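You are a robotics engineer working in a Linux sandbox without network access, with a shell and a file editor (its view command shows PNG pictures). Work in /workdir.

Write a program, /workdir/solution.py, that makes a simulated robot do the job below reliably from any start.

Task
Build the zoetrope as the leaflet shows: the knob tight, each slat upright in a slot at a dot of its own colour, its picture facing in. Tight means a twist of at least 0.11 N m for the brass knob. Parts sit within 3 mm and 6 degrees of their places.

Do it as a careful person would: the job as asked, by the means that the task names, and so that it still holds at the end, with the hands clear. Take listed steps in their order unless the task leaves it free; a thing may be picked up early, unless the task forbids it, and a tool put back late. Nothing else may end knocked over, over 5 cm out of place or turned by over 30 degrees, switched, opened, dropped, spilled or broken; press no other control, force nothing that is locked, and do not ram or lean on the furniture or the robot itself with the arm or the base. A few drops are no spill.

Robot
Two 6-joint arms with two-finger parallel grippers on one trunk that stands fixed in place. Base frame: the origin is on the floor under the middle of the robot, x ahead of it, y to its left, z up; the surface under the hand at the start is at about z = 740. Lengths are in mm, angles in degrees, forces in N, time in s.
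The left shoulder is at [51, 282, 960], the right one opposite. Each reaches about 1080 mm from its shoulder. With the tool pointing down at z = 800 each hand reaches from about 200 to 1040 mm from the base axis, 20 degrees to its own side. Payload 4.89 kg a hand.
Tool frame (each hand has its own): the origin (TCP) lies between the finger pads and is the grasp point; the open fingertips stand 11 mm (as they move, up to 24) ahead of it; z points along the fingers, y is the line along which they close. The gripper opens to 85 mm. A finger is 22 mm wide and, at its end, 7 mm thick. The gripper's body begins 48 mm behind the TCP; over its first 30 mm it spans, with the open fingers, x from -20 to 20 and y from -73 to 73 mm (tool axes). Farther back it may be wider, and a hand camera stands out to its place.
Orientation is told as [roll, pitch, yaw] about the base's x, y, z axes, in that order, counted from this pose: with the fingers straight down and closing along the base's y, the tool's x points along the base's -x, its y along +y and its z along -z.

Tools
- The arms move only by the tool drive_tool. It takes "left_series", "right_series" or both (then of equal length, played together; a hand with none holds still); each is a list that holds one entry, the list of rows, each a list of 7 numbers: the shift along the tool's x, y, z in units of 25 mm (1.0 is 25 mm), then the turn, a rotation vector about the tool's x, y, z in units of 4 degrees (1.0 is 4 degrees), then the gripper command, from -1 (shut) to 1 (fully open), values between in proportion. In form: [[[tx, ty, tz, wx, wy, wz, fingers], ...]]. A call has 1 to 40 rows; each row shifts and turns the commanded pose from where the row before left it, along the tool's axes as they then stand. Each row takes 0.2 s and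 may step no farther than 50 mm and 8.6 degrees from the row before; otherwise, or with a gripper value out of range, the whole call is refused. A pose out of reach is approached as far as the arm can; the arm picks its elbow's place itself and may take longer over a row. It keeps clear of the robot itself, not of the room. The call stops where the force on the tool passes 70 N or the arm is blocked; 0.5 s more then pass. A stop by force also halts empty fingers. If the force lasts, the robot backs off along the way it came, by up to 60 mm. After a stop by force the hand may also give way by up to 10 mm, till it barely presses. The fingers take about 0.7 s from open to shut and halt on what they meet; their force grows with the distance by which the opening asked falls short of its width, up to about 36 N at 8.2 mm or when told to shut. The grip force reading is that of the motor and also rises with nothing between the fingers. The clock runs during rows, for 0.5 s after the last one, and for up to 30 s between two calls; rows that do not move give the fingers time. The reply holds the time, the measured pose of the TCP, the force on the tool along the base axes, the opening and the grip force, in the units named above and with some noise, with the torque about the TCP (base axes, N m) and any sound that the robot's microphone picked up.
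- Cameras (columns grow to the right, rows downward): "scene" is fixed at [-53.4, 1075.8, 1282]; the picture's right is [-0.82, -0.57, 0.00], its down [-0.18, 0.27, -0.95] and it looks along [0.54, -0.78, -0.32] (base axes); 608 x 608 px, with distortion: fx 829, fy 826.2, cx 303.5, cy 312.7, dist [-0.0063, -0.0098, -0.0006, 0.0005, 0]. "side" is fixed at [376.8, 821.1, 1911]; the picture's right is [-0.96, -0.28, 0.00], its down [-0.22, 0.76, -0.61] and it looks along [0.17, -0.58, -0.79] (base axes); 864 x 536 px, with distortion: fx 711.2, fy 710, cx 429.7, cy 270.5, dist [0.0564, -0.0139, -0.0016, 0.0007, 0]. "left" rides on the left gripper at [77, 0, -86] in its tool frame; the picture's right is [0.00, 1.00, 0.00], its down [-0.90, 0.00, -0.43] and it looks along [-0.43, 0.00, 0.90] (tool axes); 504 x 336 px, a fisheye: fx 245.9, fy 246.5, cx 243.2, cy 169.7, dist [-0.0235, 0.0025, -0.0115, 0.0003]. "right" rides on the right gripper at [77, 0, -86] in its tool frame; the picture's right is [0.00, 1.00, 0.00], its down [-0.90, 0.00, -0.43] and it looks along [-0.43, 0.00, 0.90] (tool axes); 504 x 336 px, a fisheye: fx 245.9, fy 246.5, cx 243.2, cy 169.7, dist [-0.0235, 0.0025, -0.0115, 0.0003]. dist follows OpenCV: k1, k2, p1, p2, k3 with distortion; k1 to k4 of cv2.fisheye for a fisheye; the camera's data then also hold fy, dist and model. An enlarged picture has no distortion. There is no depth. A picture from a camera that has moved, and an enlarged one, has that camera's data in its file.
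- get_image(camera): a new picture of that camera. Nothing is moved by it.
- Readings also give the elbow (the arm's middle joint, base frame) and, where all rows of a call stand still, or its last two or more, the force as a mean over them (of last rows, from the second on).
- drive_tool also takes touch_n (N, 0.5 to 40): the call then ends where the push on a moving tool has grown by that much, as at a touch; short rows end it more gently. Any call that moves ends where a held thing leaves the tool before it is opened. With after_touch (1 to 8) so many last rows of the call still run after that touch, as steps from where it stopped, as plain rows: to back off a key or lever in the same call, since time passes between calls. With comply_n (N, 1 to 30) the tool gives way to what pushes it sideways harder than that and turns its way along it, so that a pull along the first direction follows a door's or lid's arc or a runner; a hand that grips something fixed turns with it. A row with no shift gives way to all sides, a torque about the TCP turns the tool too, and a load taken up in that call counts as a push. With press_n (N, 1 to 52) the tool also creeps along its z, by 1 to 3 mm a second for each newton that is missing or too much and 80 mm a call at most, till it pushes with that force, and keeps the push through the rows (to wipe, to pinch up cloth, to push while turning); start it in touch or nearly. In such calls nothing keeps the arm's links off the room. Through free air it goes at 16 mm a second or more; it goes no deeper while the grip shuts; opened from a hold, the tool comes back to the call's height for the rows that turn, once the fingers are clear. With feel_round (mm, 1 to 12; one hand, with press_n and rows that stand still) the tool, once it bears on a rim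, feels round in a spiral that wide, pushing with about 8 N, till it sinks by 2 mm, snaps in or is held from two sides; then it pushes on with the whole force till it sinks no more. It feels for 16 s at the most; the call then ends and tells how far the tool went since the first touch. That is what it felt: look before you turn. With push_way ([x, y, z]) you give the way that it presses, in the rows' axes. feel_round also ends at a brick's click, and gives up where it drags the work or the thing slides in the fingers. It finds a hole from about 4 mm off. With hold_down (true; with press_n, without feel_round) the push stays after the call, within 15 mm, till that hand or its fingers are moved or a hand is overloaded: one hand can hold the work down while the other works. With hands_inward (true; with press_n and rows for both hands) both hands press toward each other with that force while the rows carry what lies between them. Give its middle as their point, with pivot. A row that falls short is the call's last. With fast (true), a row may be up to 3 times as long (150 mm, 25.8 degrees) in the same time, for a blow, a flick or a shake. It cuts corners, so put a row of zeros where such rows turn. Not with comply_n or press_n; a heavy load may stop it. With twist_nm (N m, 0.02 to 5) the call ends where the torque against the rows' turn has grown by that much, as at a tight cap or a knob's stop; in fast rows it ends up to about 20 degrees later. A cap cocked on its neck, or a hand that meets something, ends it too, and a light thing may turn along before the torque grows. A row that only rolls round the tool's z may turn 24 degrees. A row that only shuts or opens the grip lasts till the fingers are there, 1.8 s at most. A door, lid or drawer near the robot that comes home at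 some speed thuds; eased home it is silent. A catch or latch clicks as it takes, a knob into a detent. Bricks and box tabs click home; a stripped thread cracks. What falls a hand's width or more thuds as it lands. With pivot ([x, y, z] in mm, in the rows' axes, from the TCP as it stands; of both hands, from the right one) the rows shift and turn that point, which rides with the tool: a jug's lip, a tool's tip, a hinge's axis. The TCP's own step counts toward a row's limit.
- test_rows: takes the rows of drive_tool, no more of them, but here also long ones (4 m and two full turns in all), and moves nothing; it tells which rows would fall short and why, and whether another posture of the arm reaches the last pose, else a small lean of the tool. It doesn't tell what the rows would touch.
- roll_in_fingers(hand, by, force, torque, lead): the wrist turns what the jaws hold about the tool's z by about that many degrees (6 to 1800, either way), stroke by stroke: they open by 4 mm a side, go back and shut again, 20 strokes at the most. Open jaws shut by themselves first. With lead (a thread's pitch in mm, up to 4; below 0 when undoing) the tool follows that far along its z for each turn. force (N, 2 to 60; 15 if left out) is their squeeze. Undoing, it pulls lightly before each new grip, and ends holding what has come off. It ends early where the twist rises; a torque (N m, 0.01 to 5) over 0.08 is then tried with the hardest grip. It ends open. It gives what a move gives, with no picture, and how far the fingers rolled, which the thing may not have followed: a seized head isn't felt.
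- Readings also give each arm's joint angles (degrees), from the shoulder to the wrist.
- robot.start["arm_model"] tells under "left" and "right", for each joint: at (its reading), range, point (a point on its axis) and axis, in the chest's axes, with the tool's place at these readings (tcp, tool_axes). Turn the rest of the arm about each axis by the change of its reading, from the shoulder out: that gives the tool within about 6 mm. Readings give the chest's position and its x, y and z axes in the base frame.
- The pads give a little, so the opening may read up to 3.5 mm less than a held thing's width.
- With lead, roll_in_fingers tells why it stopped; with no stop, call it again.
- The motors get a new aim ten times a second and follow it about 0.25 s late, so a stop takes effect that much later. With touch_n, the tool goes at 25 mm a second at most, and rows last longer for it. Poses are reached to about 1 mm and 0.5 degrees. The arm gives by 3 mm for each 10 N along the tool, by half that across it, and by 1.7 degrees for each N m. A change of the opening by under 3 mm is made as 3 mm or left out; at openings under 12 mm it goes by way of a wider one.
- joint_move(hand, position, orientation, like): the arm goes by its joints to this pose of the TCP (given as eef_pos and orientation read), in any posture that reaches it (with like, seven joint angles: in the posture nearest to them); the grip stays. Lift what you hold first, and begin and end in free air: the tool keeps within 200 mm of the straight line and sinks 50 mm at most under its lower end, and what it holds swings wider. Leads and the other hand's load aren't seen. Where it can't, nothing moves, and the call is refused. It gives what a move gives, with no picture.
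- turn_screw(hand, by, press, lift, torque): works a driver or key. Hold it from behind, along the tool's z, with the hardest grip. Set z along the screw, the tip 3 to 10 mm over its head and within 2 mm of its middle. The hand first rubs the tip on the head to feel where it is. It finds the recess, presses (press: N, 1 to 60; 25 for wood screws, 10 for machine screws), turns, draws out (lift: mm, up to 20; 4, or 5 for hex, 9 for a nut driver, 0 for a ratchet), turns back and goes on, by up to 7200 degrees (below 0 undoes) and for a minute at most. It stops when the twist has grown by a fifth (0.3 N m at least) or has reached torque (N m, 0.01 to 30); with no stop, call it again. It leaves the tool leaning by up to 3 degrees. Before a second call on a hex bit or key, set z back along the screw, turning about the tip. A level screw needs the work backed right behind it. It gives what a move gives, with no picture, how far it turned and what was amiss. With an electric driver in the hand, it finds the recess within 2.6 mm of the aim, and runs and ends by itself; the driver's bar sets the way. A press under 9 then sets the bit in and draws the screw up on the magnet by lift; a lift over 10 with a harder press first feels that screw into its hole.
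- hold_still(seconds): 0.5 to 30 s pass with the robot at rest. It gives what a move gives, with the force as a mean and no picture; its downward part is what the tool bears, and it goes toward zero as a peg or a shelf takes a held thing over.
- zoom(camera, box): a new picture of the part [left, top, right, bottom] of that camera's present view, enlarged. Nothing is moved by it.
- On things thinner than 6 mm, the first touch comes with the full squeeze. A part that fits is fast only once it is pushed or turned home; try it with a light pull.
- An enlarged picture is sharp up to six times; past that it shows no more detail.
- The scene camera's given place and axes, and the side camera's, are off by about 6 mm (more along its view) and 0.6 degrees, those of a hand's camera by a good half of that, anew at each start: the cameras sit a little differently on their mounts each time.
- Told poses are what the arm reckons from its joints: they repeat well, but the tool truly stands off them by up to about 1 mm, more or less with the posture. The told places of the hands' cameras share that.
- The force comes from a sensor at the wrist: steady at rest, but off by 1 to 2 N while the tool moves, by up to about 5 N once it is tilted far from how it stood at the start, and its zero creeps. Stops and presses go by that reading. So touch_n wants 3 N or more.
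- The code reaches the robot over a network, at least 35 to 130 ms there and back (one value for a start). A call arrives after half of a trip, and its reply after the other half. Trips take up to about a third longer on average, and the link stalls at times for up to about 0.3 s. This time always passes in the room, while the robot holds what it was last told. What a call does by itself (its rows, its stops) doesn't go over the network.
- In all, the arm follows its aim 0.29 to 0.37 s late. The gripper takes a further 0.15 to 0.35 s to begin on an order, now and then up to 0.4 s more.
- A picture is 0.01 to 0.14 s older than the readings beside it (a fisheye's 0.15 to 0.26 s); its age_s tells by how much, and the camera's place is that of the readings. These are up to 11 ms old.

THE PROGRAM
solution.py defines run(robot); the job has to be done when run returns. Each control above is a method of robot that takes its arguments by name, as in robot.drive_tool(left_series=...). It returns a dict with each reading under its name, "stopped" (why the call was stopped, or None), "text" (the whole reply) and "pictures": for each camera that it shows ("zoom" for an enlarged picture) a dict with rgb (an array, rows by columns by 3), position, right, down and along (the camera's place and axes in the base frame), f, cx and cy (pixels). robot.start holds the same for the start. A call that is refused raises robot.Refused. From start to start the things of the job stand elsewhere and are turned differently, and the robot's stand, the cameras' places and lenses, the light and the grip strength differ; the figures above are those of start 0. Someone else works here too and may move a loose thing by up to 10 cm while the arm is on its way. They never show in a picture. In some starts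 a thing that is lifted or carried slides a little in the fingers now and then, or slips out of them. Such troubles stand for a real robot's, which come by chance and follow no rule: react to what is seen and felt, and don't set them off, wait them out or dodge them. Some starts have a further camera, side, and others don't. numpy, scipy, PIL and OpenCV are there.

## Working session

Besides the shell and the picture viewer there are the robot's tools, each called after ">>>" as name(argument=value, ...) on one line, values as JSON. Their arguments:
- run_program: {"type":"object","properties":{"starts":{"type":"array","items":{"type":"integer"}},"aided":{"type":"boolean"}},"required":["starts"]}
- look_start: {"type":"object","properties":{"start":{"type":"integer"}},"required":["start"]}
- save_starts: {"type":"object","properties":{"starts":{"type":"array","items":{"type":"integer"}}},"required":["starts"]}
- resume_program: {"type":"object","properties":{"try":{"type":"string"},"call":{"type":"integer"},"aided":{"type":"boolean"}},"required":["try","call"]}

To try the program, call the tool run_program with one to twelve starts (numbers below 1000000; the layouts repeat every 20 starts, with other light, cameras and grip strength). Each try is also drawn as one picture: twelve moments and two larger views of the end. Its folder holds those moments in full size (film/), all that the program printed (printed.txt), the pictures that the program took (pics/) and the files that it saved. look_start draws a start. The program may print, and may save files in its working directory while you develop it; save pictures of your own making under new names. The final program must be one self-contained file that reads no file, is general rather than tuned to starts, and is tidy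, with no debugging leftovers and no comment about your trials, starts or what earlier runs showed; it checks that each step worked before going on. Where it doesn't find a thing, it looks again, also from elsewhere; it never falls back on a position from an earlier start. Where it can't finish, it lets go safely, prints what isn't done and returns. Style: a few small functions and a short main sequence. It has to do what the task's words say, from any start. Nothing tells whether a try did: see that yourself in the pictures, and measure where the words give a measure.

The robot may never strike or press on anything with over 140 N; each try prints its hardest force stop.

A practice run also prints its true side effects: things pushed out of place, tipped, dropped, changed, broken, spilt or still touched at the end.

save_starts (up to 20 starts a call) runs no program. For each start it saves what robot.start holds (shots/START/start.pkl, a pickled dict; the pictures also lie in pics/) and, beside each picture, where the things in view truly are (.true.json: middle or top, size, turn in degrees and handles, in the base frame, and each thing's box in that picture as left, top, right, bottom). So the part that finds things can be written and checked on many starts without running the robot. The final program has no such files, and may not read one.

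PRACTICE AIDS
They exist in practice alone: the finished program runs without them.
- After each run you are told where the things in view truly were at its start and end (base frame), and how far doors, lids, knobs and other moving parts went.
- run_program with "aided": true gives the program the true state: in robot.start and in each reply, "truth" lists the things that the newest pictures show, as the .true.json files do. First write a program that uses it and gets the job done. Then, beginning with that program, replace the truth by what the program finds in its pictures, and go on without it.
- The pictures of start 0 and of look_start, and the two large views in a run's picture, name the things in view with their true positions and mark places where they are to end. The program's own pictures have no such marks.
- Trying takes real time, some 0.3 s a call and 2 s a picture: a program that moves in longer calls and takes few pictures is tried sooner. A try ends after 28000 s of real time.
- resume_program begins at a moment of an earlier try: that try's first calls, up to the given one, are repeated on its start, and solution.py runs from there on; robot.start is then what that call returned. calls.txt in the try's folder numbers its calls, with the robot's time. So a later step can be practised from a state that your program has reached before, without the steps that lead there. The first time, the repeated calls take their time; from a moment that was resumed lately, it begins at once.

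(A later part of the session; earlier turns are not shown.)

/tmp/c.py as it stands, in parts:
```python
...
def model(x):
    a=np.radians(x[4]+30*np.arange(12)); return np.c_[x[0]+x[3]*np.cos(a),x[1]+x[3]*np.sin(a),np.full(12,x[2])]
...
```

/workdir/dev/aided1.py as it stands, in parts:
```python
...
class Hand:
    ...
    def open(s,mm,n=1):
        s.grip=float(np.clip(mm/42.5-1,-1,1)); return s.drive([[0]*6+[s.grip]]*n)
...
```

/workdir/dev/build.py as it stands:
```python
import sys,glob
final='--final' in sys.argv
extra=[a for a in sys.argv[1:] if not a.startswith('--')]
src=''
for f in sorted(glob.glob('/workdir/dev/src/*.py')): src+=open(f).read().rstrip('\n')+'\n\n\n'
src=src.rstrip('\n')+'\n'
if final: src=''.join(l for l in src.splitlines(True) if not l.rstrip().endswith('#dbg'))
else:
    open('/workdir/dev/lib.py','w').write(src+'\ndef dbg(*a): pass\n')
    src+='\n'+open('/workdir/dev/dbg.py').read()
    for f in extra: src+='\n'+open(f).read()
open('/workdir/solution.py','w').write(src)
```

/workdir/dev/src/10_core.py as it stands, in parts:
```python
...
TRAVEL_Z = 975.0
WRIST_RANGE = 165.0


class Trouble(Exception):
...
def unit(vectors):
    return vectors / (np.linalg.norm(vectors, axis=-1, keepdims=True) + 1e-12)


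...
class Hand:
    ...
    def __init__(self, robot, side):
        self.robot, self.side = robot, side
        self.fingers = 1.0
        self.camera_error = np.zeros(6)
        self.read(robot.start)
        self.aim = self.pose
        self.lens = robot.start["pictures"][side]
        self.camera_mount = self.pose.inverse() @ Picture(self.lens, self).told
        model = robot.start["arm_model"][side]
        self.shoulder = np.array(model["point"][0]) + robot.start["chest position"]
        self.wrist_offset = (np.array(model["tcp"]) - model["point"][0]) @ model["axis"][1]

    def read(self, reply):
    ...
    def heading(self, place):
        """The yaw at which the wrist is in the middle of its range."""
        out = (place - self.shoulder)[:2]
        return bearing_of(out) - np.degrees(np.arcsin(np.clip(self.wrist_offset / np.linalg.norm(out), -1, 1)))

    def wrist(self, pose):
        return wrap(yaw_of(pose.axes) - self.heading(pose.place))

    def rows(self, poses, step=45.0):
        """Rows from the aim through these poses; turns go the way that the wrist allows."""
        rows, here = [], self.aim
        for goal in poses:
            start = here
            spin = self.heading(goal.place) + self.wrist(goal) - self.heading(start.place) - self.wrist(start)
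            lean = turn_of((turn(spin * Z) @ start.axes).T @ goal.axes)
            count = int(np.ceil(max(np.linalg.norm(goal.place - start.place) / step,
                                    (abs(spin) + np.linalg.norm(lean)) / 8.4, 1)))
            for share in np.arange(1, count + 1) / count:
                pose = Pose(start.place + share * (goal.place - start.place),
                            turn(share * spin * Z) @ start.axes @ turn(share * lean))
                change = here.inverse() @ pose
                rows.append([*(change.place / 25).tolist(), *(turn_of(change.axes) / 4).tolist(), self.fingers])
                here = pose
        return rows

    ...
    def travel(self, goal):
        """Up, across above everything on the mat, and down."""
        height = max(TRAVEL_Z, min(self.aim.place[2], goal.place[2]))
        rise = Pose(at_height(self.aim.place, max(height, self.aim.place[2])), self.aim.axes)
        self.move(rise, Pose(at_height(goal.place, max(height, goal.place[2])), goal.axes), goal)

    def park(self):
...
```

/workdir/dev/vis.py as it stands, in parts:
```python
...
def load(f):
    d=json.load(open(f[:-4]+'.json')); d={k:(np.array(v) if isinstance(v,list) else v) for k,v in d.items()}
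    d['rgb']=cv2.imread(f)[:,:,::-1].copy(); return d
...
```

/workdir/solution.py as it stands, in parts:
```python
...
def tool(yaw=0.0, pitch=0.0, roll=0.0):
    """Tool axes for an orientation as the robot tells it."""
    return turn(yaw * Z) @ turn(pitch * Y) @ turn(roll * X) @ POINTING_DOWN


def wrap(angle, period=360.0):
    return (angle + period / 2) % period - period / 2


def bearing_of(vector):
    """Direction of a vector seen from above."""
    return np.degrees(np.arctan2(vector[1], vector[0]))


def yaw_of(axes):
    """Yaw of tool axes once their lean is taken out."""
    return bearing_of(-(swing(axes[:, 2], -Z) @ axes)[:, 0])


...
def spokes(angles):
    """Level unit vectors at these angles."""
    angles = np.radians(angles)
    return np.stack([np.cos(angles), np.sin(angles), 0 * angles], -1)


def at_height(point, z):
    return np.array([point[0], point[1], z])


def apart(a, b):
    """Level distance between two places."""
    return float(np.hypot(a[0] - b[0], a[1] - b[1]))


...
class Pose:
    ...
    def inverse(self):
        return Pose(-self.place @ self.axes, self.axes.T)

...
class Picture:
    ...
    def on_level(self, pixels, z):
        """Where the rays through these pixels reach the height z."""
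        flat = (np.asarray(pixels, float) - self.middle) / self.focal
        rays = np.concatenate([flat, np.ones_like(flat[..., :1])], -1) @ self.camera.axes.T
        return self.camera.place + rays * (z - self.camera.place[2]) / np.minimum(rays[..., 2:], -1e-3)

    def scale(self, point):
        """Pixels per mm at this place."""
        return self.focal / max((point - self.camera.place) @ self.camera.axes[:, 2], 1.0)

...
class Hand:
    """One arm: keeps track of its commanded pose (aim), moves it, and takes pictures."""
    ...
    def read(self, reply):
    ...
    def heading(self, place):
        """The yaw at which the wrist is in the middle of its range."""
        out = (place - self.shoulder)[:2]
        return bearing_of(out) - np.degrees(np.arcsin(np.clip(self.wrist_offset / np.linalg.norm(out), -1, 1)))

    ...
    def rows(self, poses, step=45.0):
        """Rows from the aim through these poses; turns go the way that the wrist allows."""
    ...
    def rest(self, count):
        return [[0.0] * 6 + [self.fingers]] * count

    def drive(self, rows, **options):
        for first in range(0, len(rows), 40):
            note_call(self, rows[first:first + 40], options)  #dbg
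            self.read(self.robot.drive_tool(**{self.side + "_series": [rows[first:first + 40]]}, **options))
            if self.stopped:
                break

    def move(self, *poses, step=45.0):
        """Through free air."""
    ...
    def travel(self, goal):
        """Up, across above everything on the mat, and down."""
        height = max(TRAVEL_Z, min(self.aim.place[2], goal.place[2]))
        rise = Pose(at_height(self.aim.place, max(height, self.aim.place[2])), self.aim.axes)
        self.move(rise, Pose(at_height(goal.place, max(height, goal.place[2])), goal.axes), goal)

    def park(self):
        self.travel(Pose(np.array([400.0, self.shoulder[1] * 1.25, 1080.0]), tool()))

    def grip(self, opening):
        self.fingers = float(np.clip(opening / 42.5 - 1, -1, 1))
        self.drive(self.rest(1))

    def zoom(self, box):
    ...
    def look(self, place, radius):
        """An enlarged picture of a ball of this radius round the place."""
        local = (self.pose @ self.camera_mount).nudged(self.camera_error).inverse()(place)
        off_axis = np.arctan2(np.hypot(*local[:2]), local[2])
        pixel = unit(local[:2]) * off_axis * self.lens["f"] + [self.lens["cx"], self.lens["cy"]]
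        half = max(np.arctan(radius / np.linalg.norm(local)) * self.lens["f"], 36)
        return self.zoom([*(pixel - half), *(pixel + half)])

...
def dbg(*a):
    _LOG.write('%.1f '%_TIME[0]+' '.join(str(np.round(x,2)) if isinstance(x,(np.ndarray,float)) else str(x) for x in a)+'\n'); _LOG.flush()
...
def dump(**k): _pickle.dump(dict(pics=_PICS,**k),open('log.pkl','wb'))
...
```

View /tmp/m.png

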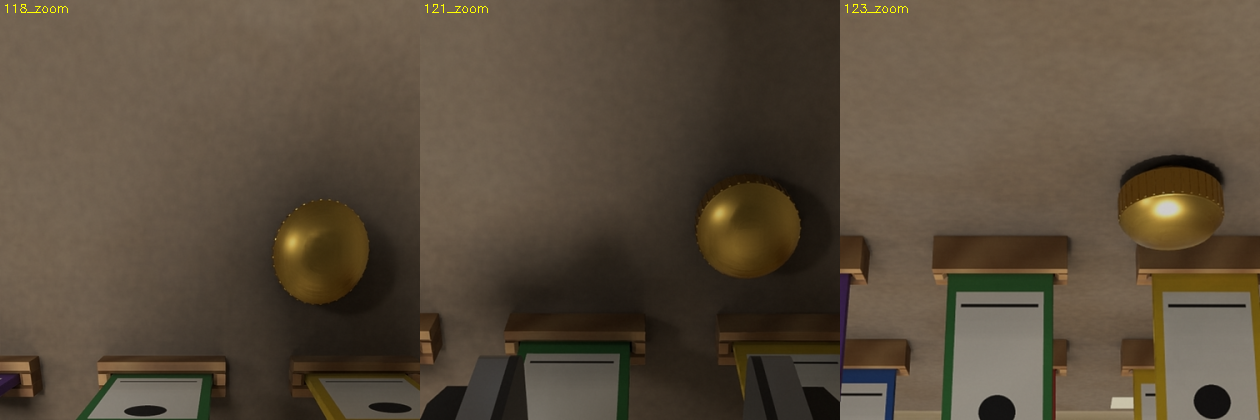

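```bash
cd /workdir && python - <<'E'
import json,glob
d=json.load(open('shots/0/pics/000_side.true.json'))
print(d.keys() if isinstance(d,dict) else '')
for k,v in d.items():
    if isinstance(v,list):
        for t in v[:3]+v[-2:]: print(t)
    else: print(k,v)
E
```

```text
dict_keys(['time_s', 'things'])
time_s 0.0
{'name': 'brass collar', 'centre': [506.0, 126.0, 758.0], 'size': [20.0, 19.0, 18.0], 'yaw': 78.0, 'tilt': 0, 'foot_top_z': [749.0, 767.0], 'box': [460, 339, 471, 352]}
{'name': 'ball bearing', 'centre': [525.0, 250.0, 760.0], 'size': [30.0, 30.0, 9.0], 'yaw': -90.0, 'tilt': 0, 'foot_top_z': [756.0, 765.0], 'box': [429, 391, 446, 407]}
{'name': 'ball bearing', 'centre': [525.0, 312.0, 760.0], 'size': [30.0, 30.0, 9.0], 'yaw': -90.0, 'tilt': 0, 'foot_top_z': [756.0, 765.0], 'box': [419, 421, 436, 439]}
{'name': 'green slat', 'centre': [665.0, 261.0, 788.0], 'size': [34.0, 3.0, 78.0], 'yaw': -90.0, 'tilt': 0, 'foot_top_z': [749.0, 827.0], 'box': [354, 358, 365, 393]}
{'name': 'blue slat', 'centre': [755.0, 195.0, 788.0], 'size': [34.0, 3.0, 78.0], 'yaw': -90.0, 'tilt': 0, 'foot_top_z': [749.0, 827.0], 'box': [320, 315, 332, 351]}
```

```bash
cd /workdir && cat > dev/t_mech.py <<'E'
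HUES=dict(red=0,orange=28,yellow=55,green=125,blue=215,purple=275)
def tip(g): return np.interp(g,[0,20,30,42,55,85],[24,24,23.4,22,20,11])
def things(robot,cam):
    return robot.get_image(camera=cam)['truth']
def tell(robot,h,name,near,tag=''):
    T=[t for t in _TRUTH[0] or [] if name in t['name']]
    if not T: dbg('TRUTH',tag,name,'not listed'); return
    t=min(T,key=lambda t:np.linalg.norm(np.array(t['centre'])-near))
    dbg('TRUTH',tag,t['name'],t['centre'],'yaw',t['yaw'],'tilt',t['tilt'],t['foot_top_z'],'in hand',h.pose.inverse()(t['centre']),'hand yaw',round(yaw_of(h.pose.axes))); return t
def over(h,p,yaw=0,dist=110,pitch=0):
    R=tool(yaw,pitch); h.travel(Pose(np.array(p)-R@np.array([77,0,dist]),R))
def down(h,dz,step=4,**k):
    g=Pose(h.aim.place-[0,0,dz],h.aim.axes); h.drive(h.rows([g],step),**k)
    h.aim=h.pose if h.stopped else g
    if 'comply_n' in k: h.aim=h.pose
def up(h,dz,step=45): h.move(Pose(h.aim.place+[0,0,dz],h.aim.axes),step=step)
def pick(robot,h,name,top,width,depth,yaw,opening,rad):
    over(h,top,yaw); h.look(top,rad)
    t=tell(robot,h,name,top,'overhead')
    if t: top=at_height(t['centre'],top[2])
    h.grip(opening); h.move(Pose(top+[0,0,80],tool(yaw))); h.look(top,rad)
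    t=tell(robot,h,name,top,'pregrasp')
    if t: top=at_height(t['centre'],top[2]); h.move(Pose(top+[0,0,80],tool(yaw)))
    z=top[2]-depth+tip(width)
    h.move(Pose(at_height(top,z+depth+4),tool(yaw))); down(h,depth+4,touch_n=6); h.grip(0); h.drive(h.rest(2))
    h.look(top,rad); tell(robot,h,name,top,'gripped')
    held=h.pose.inverse()(top)
    up(h,18,5); h.move(Pose(at_height(top,975),tool(yaw))); h.look(h.pose(held),rad); tell(robot,h,name,h.pose(held),'lifted')
    return z,held
def thread(robot,h,name,S,below,held,opening,rad,force=5):
    h.travel(Pose(S+[0,0,below+6],tool())); h.look(h.pose(held),rad); tell(robot,h,name,h.pose(held),'above')
    down(h,95,touch_n=force,comply_n=2); dbg('  underside',h.pose.place[2]-below)
    h.drive(h.rest(3)); h.look(h.pose(held),rad)
    h.grip(opening); h.drive(h.rest(2)); h.aim=Pose(h.pose.place,tool())
def push(robot,h,name,S,top,gap):
    h.move(Pose(at_height(S,top+tip(gap)+5),tool())); h.grip(gap); h.drive(h.rest(2))
    down(h,70,touch_n=5); dbg('  touched top',h.pose.place[2]-tip(gap))
    for i in range(3):
        h.drive(h.rest(8),press_n=50); dbg('  pressed top',h.pose.place[2]-tip(gap),h.force)
    h.aim=h.pose; h.drive(h.rows([Pose(h.pose.place+[0,0,16],tool())])+h.rest(3)); h.aim=h.pose
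    h.move(Pose(at_height(S,930),tool()))
def after(robot,h,name,S,rad):
    h.grip(85); over(h,S); h.look(S-[0,0,20],rad); tell(robot,h,name,S,'after')
    over(h,S-[0,0,30],0,120,-35); h.look(S-[0,0,35],rad+20)
def blobs(p,mask,z,lo,hi):
    n,lab,st,c=cv2.connectedComponentsWithStats(mask.astype(np.uint8)); out=[]
    for i in range(1,n):
        P=p.on_level(c[i],z)
        if lo<st[i,4]/p.scale(P)**2<hi: out.append((P,np.median(p.rgb[lab==i],0)))
    return out
def dots(h,S,z):
    p=h.look(at_height(S,z),95); hsv=cv2.cvtColor(cv2.GaussianBlur(p.rgb,(0,0),1),cv2.COLOR_RGB2HSV)
    B=[b for b in blobs(p,(hsv[...,1]>85)&(hsv[...,2]>70),z,130,260) if abs(apart(b[0],S)-62)<6]
    c=np.mean([b[0] for b in B],0) if len(B)==12 else S
    a=np.array([bearing_of(b[0]-c) for b in B]); hue=np.array([cv2.cvtColor(np.uint8([[b[1]]]),cv2.COLOR_RGB2HSV)[0,0,0]*2. for b in B])
    a0=np.degrees(np.angle(np.exp(1j*np.radians(a*12)).sum()))/12; H=np.array(list(HUES.values()))
    best=min((np.abs(wrap(hue-H[np.round(s*(a-a0-30*k)/30).astype(int)%6])).mean(),k,s) for k in range(6) for s in(1,-1))
    dbg('dots',len(B),c,a0+30*best[1],best); return a0+30*best[1],best[2]
def run(robot):
    try: main(robot)
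    finally: dump(truth=robot.start.get('truth'))
def main(robot):
    L,R=Hand(robot,'left'),Hand(robot,'right'); R.park()
    for h,ys in((L,(300,50)),(R,(-200,-450))):
        for j,y in enumerate(ys):
            for x in (450,650,850)[::(-1)**j]:
                h.travel(Pose(np.array([x,y,1080.]),tool())); h.zoom([125,25,361,215])
        h.park()
    T=robot.start['truth']
    b=sorted([np.array(t['centre']) for t in T if t['name']=='ball bearing'],key=lambda c:c[1])[0]+[0,0,5]
    S=b+[115,-210,88]
    c=np.array([t['centre'] for t in T if 'collar' in t['name']][0])
    over(L,S); L.look(S,30); L.look(S-[0,0,80],100)
    z,held=pick(robot,L,'collar',c+[0,0,9],20,8,0,34,28); thread(robot,L,'collar',S,z-749,held,34,28); after(robot,L,'collar',S,40)
    z,held=pick(robot,L,'bearing',b,30,6,0,44,28); thread(robot,L,'bearing',S,z-756,held,44,28); push(robot,L,'bearing',S,850,13); after(robot,L,'bearing',S,40)
    L.park()
    D=np.array([t['centre'] for t in T if 'disc' in t['name']][0])
    z,held=pick(robot,R,'disc',D+[0,0,15],43,16,0,60,100); thread(robot,R,'disc',S,z-757,held,60,100); push(robot,R,'disc',S,840,30); after(robot,R,'disc',S,90); R.park()
    z,held=pick(robot,L,'bearing',b+[0,62,0],30,6,0,44,28); thread(robot,L,'bearing',S,z-756,held,44,28); push(robot,L,'bearing',S,850,13); after(robot,L,'bearing',S,40)
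    z,held=pick(robot,L,'washer',b+[0,122,0],24,6,0,38,28); thread(robot,L,'washer',S,z-756,held,38,28); push(robot,L,'washer',S,845,13); after(robot,L,'washer',S,40)
    K=b+[90,30,0]
    for i in range(2):
        over(L,K); p=L.look(K,30 if i else 65); q=np.log(cv2.GaussianBlur(p.rgb,(0,0),1.5)+4.); y=q[...,0]/2+q[...,1]/2-q[...,2]
        m=cv2.morphologyEx((y>np.median(y)+0.4).astype(np.uint8),cv2.MORPH_OPEN,np.ones((15,15)))
        K=min(blobs(p,m,762,450,1000),key=lambda v:apart(v[0],K))[0]; dbg('knob',K)
    for yaw,pitch in((0,-55),(60,-55)): over(L,K,yaw,130,pitch); L.look(K,25)
    K=at_height(K,768); z,held=pick(robot,L,'knob',K,31,14,0,44,28); dbg('knob gap',L.gap)
    L.travel(Pose(S+[0,0,z-749+6],tool())); down(L,30,step=2,touch_n=4,comply_n=2); dbg('knob underside',L.pose.place[2]-(z-749))
    L.look(L.pose(held),28)
    for i in range(3):
        L.read(robot.roll_in_fingers(hand='left',by=1800,force=25,torque=0.2,lead=1.25)); dbg('ROLL',L.text.replace('\n',' | ')[-600:]); dbg('knob underside',L.pose.place[2]-(z-749))
        if L.stopped: break
    L.aim=L.pose; L.grip(50); after(robot,L,'knob',S,40)
    rel=dict(red=[(230,11),(0,-428)],orange=[(140,143),(0,-362)],yellow=[(140,77),(230,77)],green=[(140,11),(0,-560)],blue=[(230,-55),(230,143)],purple=[(140,-55),(0,-494)])
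    done=[]
    for k in range(12):
        name=list(HUES)[k%6]; P=at_height(b,827)+[*rel[name][k//6],0]
        h,o=(L,R) if P[1]>S[1] else (R,L); sg=1 if h is L else -1
        o.park(); over(h,at_height(S,801),0,200); a0,s=dots(h,S,801)
        if done: a0+=180*round(wrap(done[-1]-a0)/180)
        done.append(a0); a=a0+s*30*k; slot=S+78*spokes(a)
        yaw=min((90,-90),key=lambda y:max(abs(wrap(y-h.heading(P))),abs(wrap(y+a-h.heading(slot)))))
        over(h,P-[0,0,40],0,140,-15); h.look(P-[0,0,40],55)
        z,held=pick(robot,h,name,P,3,24,yaw,16,45); mid=held+[0,0,39]
        if k%3==0:
            I=S+[0,0,120]; h.travel(Pose(I,tool(min((0,180),key=lambda y:abs(wrap(y-h.heading(I)))))))
            Ro=tool(90*sg,-40); o.travel(Pose(I-[0,0,35]-Ro@np.array([20,0,170]),Ro)); o.look(I-[0,0,35],55); tell(robot,h,name,h.pose(mid),'observed'); o.park()
        h.travel(Pose(at_height(slot,813+4+z-749),tool(yaw+a))); h.look(h.pose(mid),45); tell(robot,h,name,h.pose(mid),'above')
        down(h,22,step=2,touch_n=5); dbg('SLAT foot',h.pose.place[2]-(z-749),h.force)
        h.grip(16); h.drive(h.rest(2)); h.aim=h.pose; up(h,60); h.look(at_height(slot,840),50); tell(robot,h,name,at_height(slot,840),'placed'); dbg('   wanted',slot,a); h.grip(85)
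    over(h,at_height(S,801),0,200); dots(h,S,801); h.park()
E
python dev/build.py dev/t_mech.py && python -c "import ast;ast.parse(open('solution.py').read())"
```

```text
(no output)
```

>>> run_program(starts=[0], aided=true)

```text
start 0: the program crashed; ended at 13 s after 8 calls; force stops 0; side effects: none; picture: runs/011_start0/film.png
truly, at the start (base frame, mm): brass collar middle [506.0, 126.0, 758.0], turned 78.0 degrees; ball bearing middle [525.0, 250.0, 760.0], turned -90.0 degrees; ball bearing middle [525.0, 312.0, 760.0], turned -90.0 degrees; thick nylon washer middle [525.0, 372.0, 760.0], turned -90.0 degrees; black drum disc middle [695.0, -251.0, 772.0], turned 38.0 degrees; red slat middle [755.0, 261.0, 788.0], turned -90.0 degrees; orange slat middle [525.0, -112.0, 788.0], turned -90.0 degrees; yellow slat middle [665.0, 327.0, 788.0], turned -90.0 degrees; green slat middle [525.0, -310.0, 788.0], turned -90.0 degrees; blue slat middle [755.0, 393.0, 788.0], turned -90.0 degrees; purple slat middle [665.0, 195.0, 788.0], turned -90.0 degrees; red slat middle [525.0, -178.0, 788.0], turned -90.0 degrees; orange slat middle [665.0, 393.0, 788.0], turned -90.0 degrees; yellow slat middle [755.0, 327.0, 788.0], turned -90.0 degrees; green slat middle [665.0, 261.0, 788.0], turned -90.0 degrees; blue slat middle [755.0, 195.0, 788.0], turned -90.0 degrees
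truly, at the end (base frame, mm): brass collar middle [506.0, 126.0, 758.0], turned 78.0 degrees; ball bearing middle [525.0, 250.0, 760.0], turned -90.0 degrees; ball bearing middle [525.0, 312.0, 760.0], turned -90.0 degrees; thick nylon washer middle [525.0, 372.0, 760.0], turned -90.0 degrees; black drum disc middle [695.0, -251.0, 772.0], turned 38.0 degrees; red slat middle [755.0, 261.0, 788.0], turned -90.0 degrees; orange slat middle [525.0, -112.0, 788.0], turned -90.0 degrees; yellow slat middle [665.0, 327.0, 788.0], turned -90.0 degrees; green slat middle [525.0, -310.0, 788.0], turned -90.0 degrees; blue slat middle [755.0, 393.0, 788.0], turned -90.0 degrees; purple slat middle [665.0, 195.0, 788.0], turned -90.0 degrees; red slat middle [525.0, -178.0, 788.0], turned -90.0 degrees; orange slat middle [665.0, 393.0, 788.0], turned -90.0 degrees; yellow slat middle [755.0, 327.0, 788.0], turned -90.0 degrees; green slat middle [665.0, 261.0, 788.0], turned -90.0 degrees; blue slat middle [755.0, 195.0, 788.0], turned -90.0 degrees
Traceback (most recent call last):
  File "solution.py", line 330, in run
    try: main(robot)
         ~~~~^^^^^^^
  File "solution.py", line 337, in main
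    h.travel(Pose(np.array([x,y,1080.]),tool())); h.zoom([125,25,361,215])
    ~~~~~~~~^^^^^^^^^^^^^^^^^^^^^^^^^^^^^^^^^^^^
  File "solution.py", line 222, in travel
    self.move(rise, Pose(at_height(goal.place, max(height, goal.place[2])), goal.axes), goal)
    ~~~~~~~~~^^^^^^^^^^^^^^^^^^^^^^^^^^^^^^^^^^^^^^^^^^^^^^^^^^^^^^^^^^^^^^^^^^^^^^^^^^^^^^^^
  File "solution.py", line 216, in move
    raise Trouble(f"the {self.side} hand did not get to {np.round(poses[-1].place)}")
<run_path>.Trouble: the left hand did not get to [ 850.   50. 1080.]
```

```bash
cd /workdir && tail -4 runs/011_start0/debug.txt | cut -c1-330; python - <<'E'
import pickle,json,glob,numpy as np
np.set_printoptions(precision=1,suppress=True)
s=pickle.load(open('shots/0/start.pkl','rb'))
for side in('left',):
    m=s['arm_model'][side]
    for k,v in m.items(): print(k,np.array(v).tolist())
for d in sorted(glob.glob('shots/*'),key=lambda x:int(x.split('/')[1])):
    T={}
    for f in glob.glob(d+'/pics/*.true.json'):
        for t in json.load(open(f))['things']: T[(t['name'],tuple(t['centre']))]=t
    b=sorted([k[1] for k in T if k[0]=='ball bearing'],key=lambda c:c[1])[0]
    s=pickle.load(open(d+'/start.pkl','rb'))
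    print(d[6:],'S',b[0]+115,b[1]-210,'collar',[k[1] for k in T if 'collar' in k[0]],'disc',[(k[1],T[k]['tilt']) for k in T if 'disc' in k[0]],np.array(s['chest position']),np.array(s['arm_model']['left']['point'][0]))
E
```

```text
7.9    pic 1 main<run<<module><_run_code<_run_module_as_main
10.6    . l 9 rows  [849.7, 299.6, 1079.6] [0.0, 0.0, 0.0] gap 85.1 F [-0.2, -0.1, 0.1] T [0.01, 0.0, 0.0]  
10.6    pic 2 main<run<<module><_run_code<_run_module_as_main
12.7    . l 10 rows  [848.4, 117.7, 1079.1] [0.1, -0.2, -0.1] gap 85.1 F [0.2, 0.0, 0.3] T [-0.01, 0.07, 0.02]  
at [3.61, 15.3, 0.0, 92.6, 107.89, 90.04, 3.54]
range [[-170.0, 170.0], [-95.0, 112.0], [0.0, 0.0], [2.0, 164.0], [-66.0, 273.0], [-170.0, 170.0], [-175.0, 175.0]]
point [[60.0, 420.0, 0.0], [51.3, 282.3, 0.0], [51.3, 282.3, 0.0], [171.5, 405.9, 409.9], [543.8, 382.4, 289.5], [535.8, 255.7, 289.5], [635.6, 249.5, 189.5]]
axis [[0.0, 0.0, -1.0], [0.063, 0.998, 0.0], [0.0, 0.0, 0.0], [0.063, 0.998, 0.0], [-0.063, -0.998, 0.0], [0.998, -0.063, -0.0001], [0.0, -0.0007, 1.0]]
slides [False, False, False, False, False, False, False]
tcp [635.6, 249.6, 47.5]
tool_axes [[-1.0, 0.0013, 0.0], [0.0013, 1.0, 0.0007], [0.0, 0.0007, -1.0]]
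0 S 640.0 40.0 collar [(506.0, 126.0, 758.0)] disc [((695.0, -251.0, 772.0), 0)] [  0.   0. 960.] [ 60. 420.   0.]
1 S 690.0 -10.0 collar [(818.0, -99.0, 758.0)] disc [((714.0, -345.0, 770.0), 4)] [ -0.1   0.  959.9] [ 60. 420.   0.]
2 S 740.0 -60.0 collar [(737.0, -214.0, 758.0)] disc [((811.0, -408.0, 769.0), 4)] [ -0.1   0.1 959.9] [ 60. 420.   0.]
3 S 640.0 -110.0 collar [(524.0, -208.0, 758.0)] disc [((688.0, -448.0, 770.0), 4)] [  0.1   0.  960.1] [ 60. 420.   0.]
4 S 590.0 -110.0 collar [(381.0, -48.0, 758.0)] disc [((665.0, -398.0, 772.0), 0)] [  0.1   0.  959.9] [ 60. 420.   0.]
5 S 790.0 -10.0 collar [(656.0, 74.0, 758.0)] disc [((792.0, -190.0, 771.0), 4)] [ -0.1  -0.2 960.2] [ 60. 420.   0.]
6 S 690.0 -10.0 collar [(828.0, 33.0, 758.0)] disc [((721.0, -372.0, 768.0), 4)] [ -0.    0.1 960.3] [ 60. 420.   0.]
7 S 740.0 -10.0 collar [(575.0, -170.0, 758.0)] disc [((848.0, -310.0, 771.0), 4)] [  0.1   0.2 960. ] [ 60. 420.   0.]
8 S 640.0 -10.0 collar [(791.0, 184.0, 758.0)] disc [((648.0, -229.0, 772.0), 0)] [  0.2  -0.  959.9] [ 60. 420.   0.]
9 S 590.0 -60.0 collar [(664.0, 279.0, 758.0)] disc [((664.0, -277.0, 772.0), 0)] [ -0.   -0.  959.9] [ 60. 420.   0.]
10 S 740.0 -60.0 collar [(823.0, 68.0, 758.0)] disc [((830.0, -232.0, 770.0), 4)] [  0.1   0.1 960. ] [ 60. 420.   0.]
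11 S 690.0 -10.0 collar [(764.0, 275.0, 758.0)] disc [((780.0, -289.0, 772.0), 0)] [ -0.2  -0.1 960.1] [ 60. 420.   0.]
12 S 790.0 40.0 collar [(837.0, 138.0, 758.0)] disc [((912.0, -248.0, 771.0), 4)] [  0.2   0.2 959.9] [ 60. 420.   0.]
13 S 590.0 -60.0 collar [(734.0, 115.0, 758.0)] disc [((673.0, -298.0, 772.0), 0)] [  0.1  -0.1 960.1] [ 60. 420.   0.]
14 S 640.0 -60.0 collar [(554.0, 343.0, 758.0)] disc [((690.0, -340.0, 772.0), 0)] [ -0.2   0.1 960. ] [ 60. 420.   0.]
15 S 640.0 40.0 collar [(791.0, 330.0, 758.0)] disc [((684.0, -304.0, 769.0), 4)] [  0.1   0.1 960. ] [ 60. 420.   0.]
16 S 740.0 -110.0 collar [(507.0, 157.0, 750.0)] disc [((777.0, -411.0, 772.0), 5)] [  0.1  -0.  960.1] [ 60. 420.   0.]
17 S 690.0 40.0 collar [(753.0, 247.0, 758.0)] disc [((794.0, -149.0, 771.0), 4)] [  0.1   0.  959.9] [ 60. 420.   0.]
18 S 690.0 -10.0 collar [(763.0, 189.0, 758.0)] disc [((728.0, -333.0, 770.0), 4)] [ -0.    0.1 959.9] [ 60. 420.   0.]
19 S 740.0 40.0 collar [(586.0, 94.0, 758.0)] disc [((823.0, -280.0, 771.0), 4)] [ -0.   0. 960.] [ 60. 420.   0.]
```

```bash
cd /workdir
python - <<'E'
p='dev/src/10_core.py'; s=open(p).read()
s=s.replace('''WRIST_RANGE = 165.0
''','''WRIST_RANGE = 165.0
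ARM_LENGTH, WRIST_OUT, WRIST_ASIDE, WRIST_TO_TCP = 817.0, 100.0, 134.0, 242.0
''')
s=s.replace('''        model = robot.start["arm_model"][side]
        self.shoulder = np.array(model["point"][0]) + robot.start["chest position"]
        self.wrist_offset = (np.array(model["tcp"]) - model["point"][0]) @ model["axis"][1]
''','''        self.shoulder = np.array(robot.start["arm_model"][side]["point"][0]) + robot.start["chest position"]
''')
s=s.replace('''        return bearing_of(out) - np.degrees(np.arcsin(np.clip(self.wrist_offset / np.linalg.norm(out), -1, 1)))
''','''        aside = np.arcsin(min(WRIST_ASIDE / np.linalg.norm(out), 1.0))
        return bearing_of(out) + np.sign(self.shoulder[1]) * np.degrees(aside)
''')
s=s.replace('''    def rows(self''','''    def reaches(self, pose):
        """Whether the arm gets there with a little to spare."""
        joint = pose([0, 0, -WRIST_TO_TCP])
        ahead = spokes(self.heading(joint))
        link = unit(np.array([-pose.axes[2, 2], pose.axes[:, 2] @ ahead]))
        span = np.array([ahead, Z]) @ (joint - self.shoulder) - WRIST_OUT * link
        return 220 < np.linalg.norm(span) < ARM_LENGTH - 6 and abs(self.wrist(pose)) <= WRIST_RANGE

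    def above(self, pose, height):
        """The pose raised to this height, or as near to it as the arm reaches."""
        raised = (Pose(at_height(pose.place, z), pose.axes) for z in np.arange(height, pose.place[2], -5.0))
        return next(filter(self.reaches, raised), pose)

    def rows(self''')
s=s.replace('''        rise = Pose(at_height(self.aim.place, max(height, self.aim.place[2])), self.aim.axes)
        self.move(rise, Pose(at_height(goal.place, max(height, goal.place[2])), goal.axes), goal)
''','''        self.move(self.above(self.aim, height), self.above(goal, height), goal)
''')
open(p,'w').write(s)
p='dev/t_mech.py'; s=open(p).read()
s=s.replace('''    R=tool(yaw,pitch); h.travel(Pose(np.array(p)-R@np.array([77,0,dist]),R))''','''    G=[Pose(np.array(p)-tool(yaw+d,pitch)@np.array([77,0,dist]),tool(yaw+d,pitch)) for d in(0,45,-45,90,-90,135,-135,180)]
    h.travel(next(filter(h.reaches,G)))''')
s=s.replace("((L,(300,50)),(R,(-200,-450)))","((L,(330,80)),(R,(-170,-420)))").replace("(450,650,850)","(450,620,790)")
s=s.replace("h.move(Pose(at_height(top,975),tool(yaw)))","h.move(h.above(h.aim,975))").replace("h.move(Pose(at_height(S,930),tool()))","h.move(h.above(h.aim,930))")
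s=s.replace('''        o.park(); over(h,at_height(S,801),0,200); a0,s=dots(h,S,801)
''','''        o.park(); over(h,at_height(S,801),0,160); a0,s=dots(h,S,801)
        if k in(1,7):
            h.travel(Pose(at_height(S,900),tool(0))); h.grip(56); down(h,62,touch_n=5); h.grip(0); h.drive(h.rest(2))
            h.drive(h.rows([Pose(h.aim.place,tool(40))])+h.rest(2)); h.aim=Pose(h.aim.place,tool(40)); h.grip(56); h.drive(h.rest(2)); up(h,62); h.grip(85)
            over(h,at_height(S,801),0,160); a0,s=dots(h,S,801); h.drive(h.rest(15)); a0,s=dots(h,S,801)
''').replace("over(h,at_height(S,801),0,200)","over(h,at_height(S,801),0,160)")
open(p,'w').write(s)
E
python dev/build.py dev/t_mech.py
```

```text
(no output)
```

>>> run_program(starts=[0], aided=true)

```text
start 0: the program ran to its end; ended at 1118 s after 602 calls; force stops 0; side effects: none; picture: runs/012_start0/film.png
truly, at the start (base frame, mm): brass collar middle [506.0, 126.0, 758.0], turned 78.0 degrees; ball bearing middle [525.0, 250.0, 760.0], turned -90.0 degrees; ball bearing middle [525.0, 312.0, 760.0], turned -90.0 degrees; thick nylon washer middle [525.0, 372.0, 760.0], turned -90.0 degrees; black drum disc middle [695.0, -251.0, 772.0], turned 38.0 degrees; red slat middle [755.0, 261.0, 788.0], turned -90.0 degrees; orange slat middle [525.0, -112.0, 788.0], turned -90.0 degrees; yellow slat middle [665.0, 327.0, 788.0], turned -90.0 degrees; green slat middle [525.0, -310.0, 788.0], turned -90.0 degrees; blue slat middle [755.0, 393.0, 788.0], turned -90.0 degrees; purple slat middle [665.0, 195.0, 788.0], turned -90.0 degrees; red slat middle [525.0, -178.0, 788.0], turned -90.0 degrees; orange slat middle [665.0, 393.0, 788.0], turned -90.0 degrees; yellow slat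 middle [755.0, 327.0, 788.0], turned -90.0 degrees; green slat middle [665.0, 261.0, 788.0], turned -90.0 degrees; blue slat middle [755.0, 195.0, 788.0], turned -90.0 degrees
truly, at the end (base frame, mm): brass collar middle [573.0, 178.0, 758.0], turned 75.0 degrees; ball bearing middle [618.0, 19.0, 787.0], turned 71.0 degrees; ball bearing middle [617.0, 19.0, 818.0], turned 74.0 degrees; thick nylon washer middle [618.0, 19.0, 827.0], turned 107.0 degrees; black drum disc middle [617.0, 19.0, 802.0], turned -159.0 degrees; red slat middle [630.0, -23.0, 819.0], turned -154.0 degrees; orange slat middle [630.0, 96.0, 831.0], turned -9.0 degrees; yellow slat middle [568.0, -42.0, 831.0], turned 141.0 degrees; green slat middle [691.0, 40.0, 835.0], turned -69.0 degrees; blue slat middle [691.0, 2.0, 833.0], turned -98.0 degrees; purple slat middle [563.0, 71.0, 837.0], turned 53.0 degrees; red slat middle [592.0, 95.0, 833.0], turned 21.0 degrees; orange slat middle [606.0, -57.0, 831.0], turned 171.0 degrees; yellow slat middle [666.0, 80.0, 831.0], turned -39.0 degrees; green slat middle [545.0, -9.0, 831.0], turned 111.0 degrees; blue slat middle [540.0, 31.0, 831.0], turned 81.0 degrees
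```

```bash
cd /workdir && grep -v '   \. \|   pic' runs/012_start0/debug.txt | cut -c1-420 | head -90
```

```text
47.2 TRUTH overhead brass collar [506.0, 126.0, 758.0] yaw 78.0 tilt 0 [749.0, 767.0] in hand [ 75.7   -0.23 119.  ] hand yaw 0
50.6 TRUTH pregrasp brass collar [506.0, 126.0, 758.0] yaw 78.0 tilt 0 [749.0, 767.0] in hand [-0.6 -0.3 88.5] hand yaw 0
57.4 TRUTH gripped brass collar [573.0, 178.0, 758.0] yaw 75.0 tilt 0 [749.0, 767.0] in hand [-67.31  51.92  25.1 ] hand yaw 0
61.4 TRUTH lifted brass collar [573.0, 178.0, 758.0] yaw 75.0 tilt 0 [749.0, 767.0] in hand [-67.6  51.7 216.8] hand yaw 0
64.1 TRUTH above brass collar [573.0, 178.0, 758.0] yaw 75.0 tilt 0 [749.0, 767.0] in hand [ 66.64 137.98 135.  ] hand yaw 0
66.0   underside 843.9
73.9 TRUTH after brass collar [573.0, 178.0, 758.0] yaw 75.0 tilt 0 [749.0, 767.0] in hand [144.14 137.65 204.8 ] hand yaw 0
79.7 TRUTH overhead ball bearing [525.0, 250.0, 760.0] yaw -90.0 tilt 0 [756.0, 765.0] in hand [ 77.3   -0.6  114.67] hand yaw 0
83.5 TRUTH pregrasp ball bearing [525.0, 250.0, 760.0] yaw -90.0 tilt 0 [756.0, 765.0] in hand [-5.00e-02  2.00e-01  8.54e+01] hand yaw 0
90.5 TRUTH gripped ball bearing [525.0, 251.0, 760.0] yaw -90.0 tilt 0 [756.0, 765.0] in hand [ 0.24  0.5  23.2 ] hand yaw 0
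94.5 TRUTH lifted ball bearing [525.0, 251.0, 953.0] yaw -90.0 tilt 0 [948.0, 957.0] in hand [-0.26  0.84 22.4 ] hand yaw 0
97.6 TRUTH above ball bearing [640.0, 40.0, 863.0] yaw -90.0 tilt 0 [858.0, 867.0] in hand [-0.06  0.34 22.4 ] hand yaw 0
99.7   underside 838.6
109.1   touched top 847.1
111.4   pressed top 807.0 [-2.4 -0.5 14.9]
113.7   pressed top 784.5 [-9.7  3.2 49.4]
116.0   pressed top 784.5 [-10.4   3.8  49.2]
123.2 TRUTH after ball bearing [641.0, 40.0, 779.0] yaw -90.0 tilt 0 [775.0, 784.0] in hand [ 76.42  -0.53 183.67] hand yaw 0
134.0 TRUTH overhead black drum disc [695.0, -251.0, 772.0] yaw 38.0 tilt 0 [757.0, 787.0] in hand [ 7.660e+01 -1.000e-01  1.259e+02] hand yaw 0
137.1 TRUTH pregrasp black drum disc [695.0, -251.0, 772.0] yaw 38.0 tilt 0 [757.0, 787.0] in hand [-0.9 -0.1 95.6] hand yaw 0
144.9 TRUTH gripped black drum disc [695.0, -251.0, 772.0] yaw 38.0 tilt 0 [757.0, 787.0] in hand [-0.36 -0.1  21.7 ] hand yaw 0
148.9 TRUTH lifted black drum disc [695.0, -251.0, 954.0] yaw 38.0 tilt 0 [939.0, 969.0] in hand [-0.8 -0.1 21.6] hand yaw 0
152.2 TRUTH above black drum disc [639.0, 40.0, 873.0] yaw 38.0 tilt 0 [858.0, 888.0] in hand [-0.3 -0.1 21.8] hand yaw 0
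157.4   underside 779.75
168.6   touched top 808.9
171.7   pressed top 808.9 [-9.1 -4.9 48.9]
174.6   pressed top 809.0 [-8.8 -3.5 49.7]
177.8   pressed top 805.6 [-8.  -4.3 45.9]
184.4 TRUTH after black drum disc [641.0, 40.0, 794.0] yaw 38.0 tilt 0 [779.0, 809.0] in hand [ 76.99  -0.57 167.33] hand yaw 0
194.9 TRUTH overhead ball bearing [525.0, 312.0, 760.0] yaw -90.0 tilt 0 [756.0, 765.0] in hand [ 76.4    0.77 114.7 ] hand yaw 0
198.7 TRUTH pregrasp ball bearing [525.0, 312.0, 760.0] yaw -90.0 tilt 0 [756.0, 765.0] in hand [-0.6   0.95 85.3 ] hand yaw 0
206.1 TRUTH gripped ball bearing [525.0, 312.0, 761.0] yaw -90.0 tilt 0 [756.0, 765.0] in hand [-0.3   0.64 21.5 ] hand yaw 0
210.1 TRUTH lifted ball bearing [525.0, 312.0, 952.0] yaw -90.0 tilt 0 [948.0, 957.0] in hand [-1.    0.24 22.7 ] hand yaw 0
213.4 TRUTH above ball bearing [640.0, 40.0, 863.0] yaw -90.0 tilt 0 [859.0, 868.0] in hand [-0.86  0.54 22.5 ] hand yaw 0
215.4   underside 839.3
224.5   touched top 848.6
226.8   pressed top 820.5 [-7.1  3.5 27.1]
229.2   pressed top 814.4 [-10.2   3.6  49.9]
231.5   pressed top 814.4 [-10.1   3.6  49.7]
238.8 TRUTH after ball bearing [641.0, 40.0, 809.0] yaw -90.0 tilt 0 [805.0, 814.0] in hand [ 75.79  -0.33 154.1 ] hand yaw 0
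245.2 TRUTH overhead thick nylon washer [525.0, 372.0, 760.0] yaw -90.0 tilt 0 [756.0, 765.0] in hand [ 78.49  -1.32 115.53] hand yaw 0
248.6 TRUTH pregrasp thick nylon washer [525.0, 372.0, 760.0] yaw -90.0 tilt 0 [756.0, 765.0] in hand [ 1.15 -1.21 85.8 ] hand yaw 0
255.6 TRUTH gripped thick nylon washer [525.0, 373.0, 760.0] yaw -90.0 tilt 0 [756.0, 765.0] in hand [ 1.96  0.51 23.11] hand yaw 0
259.5 TRUTH lifted thick nylon washer [525.0, 373.0, 953.0] yaw -90.0 tilt 0 [948.0, 957.0] in hand [ 1.36  0.51 22.5 ] hand yaw 0
263.0 TRUTH above thick nylon washer [639.0, 40.0, 863.0] yaw -90.0 tilt 0 [858.0, 867.0] in hand [1.36e+00 1.00e-02 2.27e+01] hand yaw 0
265.1   underside 840.94
275.2   touched top 823.5
277.6   pressed top 823.0 [-12.9   2.8  50.6]
279.9   pressed top 823.1 [-11.2   4.8  50.2]
282.2   pressed top 823.1 [-10.6   4.3  50.1]
289.0 TRUTH after thick nylon washer [641.0, 40.0, 818.0] yaw -90.0 tilt 0 [814.0, 823.0] in hand [ 76.    -0.35 145.  ] hand yaw 0
294.9 knob [625.31 312.81 762.  ]
297.6 knob [625.47 313.19 762.  ]
310.1 TRUTH overhead knob not listed
313.9 TRUTH pregrasp knob not listed
320.5 TRUTH gripped knob not listed
324.5 TRUTH lifted knob not listed
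324.5 knob gap 28.4
329.6 knob underside 849.42
396.8 ROLL ce: 0.1 | left_joint angles: [22.1, 34.3, 0.0, 84.8, 118.5, 90.0, -148.1] | left_elbow: [279.0, 322.8, 1310.9] | right_eef_pos: [399.8, -524.3, 1080.0] | right_orientation: [-0.1, -0.2, 0.2] | right_force: [0.1, 0.2, 0.5] | right_mean force: [0.06, 0.16, 0.58] | right_wrist_torque: [-0.04, 0.01, 0.01] | right_finger_gap: 84.7 | right_grasp_force: 0.1 | right_joint angles: [-39.3, -22.5, 0.0, 117.0, 94.8, 8
396.8 knob underside 849.32
461.1 ROLL ce: 0.1 | left_joint angles: [22.2, 34.4, 0.0, 85.3, 119.5, 90.3, -148.6] | left_elbow: [279.0, 322.8, 1310.9] | right_eef_pos: [399.8, -524.3, 1080.0] | right_orientation: [-0.1, -0.2, 0.2] | right_force: [-0.1, 0.2, 0.6] | right_mean force: [-0.1, 0.07, 0.59] | right_wrist_torque: [-0.04, -0.02, 0.0] | right_finger_gap: 84.7 | right_grasp_force: 0.0 | right_joint angles: [-39.3, -22.5, 0.0, 117.0, 94.8, 
461.1 knob underside 846.72
499.2 ROLL , -92.5] | left_elbow: [280.0, 321.9, 1310.0] | right_eef_pos: [399.7, -524.3, 1080.0] | right_orientation: [-0.1, -0.2, 0.2] | right_force: [-0.3, -0.4, 0.4] | right_mean force: [-0.14, -0.15, 0.4] | right_wrist_torque: [0.05, -0.04, 0.01] | right_finger_gap: 84.7 | right_grasp_force: 0.0 | right_joint angles: [-39.3, -22.5, 0.0, 117.0, 94.8, 89.9, -39.4] | right_elbow: [-61.0, -312.1, 1353.1] | chest pos
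499.2 knob underside 846.32
506.8 TRUTH after knob not listed
513.9 dots 12 [640.19  41.15 801.  ] 127.14 (np.float64(3.6666666666666665), 4, -1)
521.0 TRUTH overhead red slat [755.0, 261.0, 788.0] yaw -90.0 tilt 0 [749.0, 827.0] in hand [ 77.8   -0.18 148.8 ] hand yaw -90
524.4 TRUTH pregrasp red slat [755.0, 261.0, 788.0] yaw -90.0 tilt 0 [749.0, 827.0] in hand [ 6.000e-01 -9.000e-02  1.192e+02] hand yaw -90
532.0 TRUTH gripped red slat [756.0, 261.0, 788.0] yaw -90.0 tilt 0 [749.0, 827.0] in hand [ 0.7   0.47 39.4 ] hand yaw -90
535.8 TRUTH lifted red slat [756.0, 261.0, 936.0] yaw -90.0 tilt 0 [897.0, 975.0] in hand [ 0.6   0.27 39.3 ] hand yaw -90
544.4 TRUTH observed red slat [641.0, 40.0, 933.0] yaw 0.0 tilt 0 [894.0, 972.0] in hand [-0.57  0.6  40.  ] hand yaw 0
552.0 TRUTH above red slat [593.0, 102.0, 856.0] yaw 37.0 tilt 0 [817.0, 895.0] in hand [-0.22  0.32 39.  ] hand yaw 37
555.1 SLAT foot 794.7 [-0.3 -0.2  0.3]
559.3 TRUTH placed red slat [590.0, 100.0, 825.0] yaw 37.0 tilt 7 [784.0, 866.0] in hand [  4.01   0.26 108.09] hand yaw 37
559.3    wanted [592.91 102.18 853.  ] 127.14
565.6 dots 11 [640.  40. 853.] 127.04 (np.float64(3.909090909090909), 4, -1)
587.0 dots 12 [639.92  41.26 801.  ] 128.17 (np.float64(3.6666666666666665), 4, -1)
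590.9 dots 12 [639.93  41.26 801.  ] 128.16 (np.float64(3.5), 4, -1)
598.5 TRUTH overhead orange slat [665.0, 393.0, 788.0] yaw -90.0 tilt 0 [749.0, 827.0] in hand [ 77.68  -0.92 148.09] hand yaw -90
602.3 TRUTH pregrasp orange slat [665.0, 393.0, 788.0] yaw -90.0 tilt 0 [749.0, 827.0] in hand [  0.42  -1.11 118.7 ] hand yaw -90
609.9 TRUTH gripped orange slat [666.0, 393.0, 788.0] yaw -90.0 tilt 0 [749.0, 827.0] in hand [ 0.1   0.47 38.4 ] hand yaw -90
613.7 TRUTH lifted orange slat [666.0, 393.0, 936.0] yaw -90.0 tilt 0 [897.0, 975.0] in hand [-0.1  -0.07 38.7 ] hand yaw -90
617.9 TRUTH above orange slat [630.0, 118.0, 857.0] yaw 8.0 tilt 0 [818.0, 896.0] in hand [-0.47  0.68 38.1 ] hand yaw 8
621.0 SLAT foot 794.6 [-0.1  0.1  0.4]
625.2 TRUTH placed orange slat [630.0, 117.0, 823.0] yaw 8.0 tilt 1 [784.0, 862.0] in hand [ -0.47  -0.3  110.  ] hand yaw 8
625.2    wanted [628.92 117.21 853.  ] 98.16
631.0 dots 12 [639.96  41.4  801.  ] 128.16 (np.float64(3.6666666666666665), 4, -1)
638.4 TRUTH overhead yellow slat [665.0, 327.0, 788.0] yaw -90.0 tilt 0 [749.0, 827.0] in hand [7.7520e+01 1.3000e-01 1.4883e+02] hand yaw -90
641.8 TRUTH pregrasp yellow slat [665.0, 327.0, 788.0] yaw -90.0 tilt 0 [749.0, 827.0] in hand [  0.41  -0.6  119.1 ] hand yaw -90
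```

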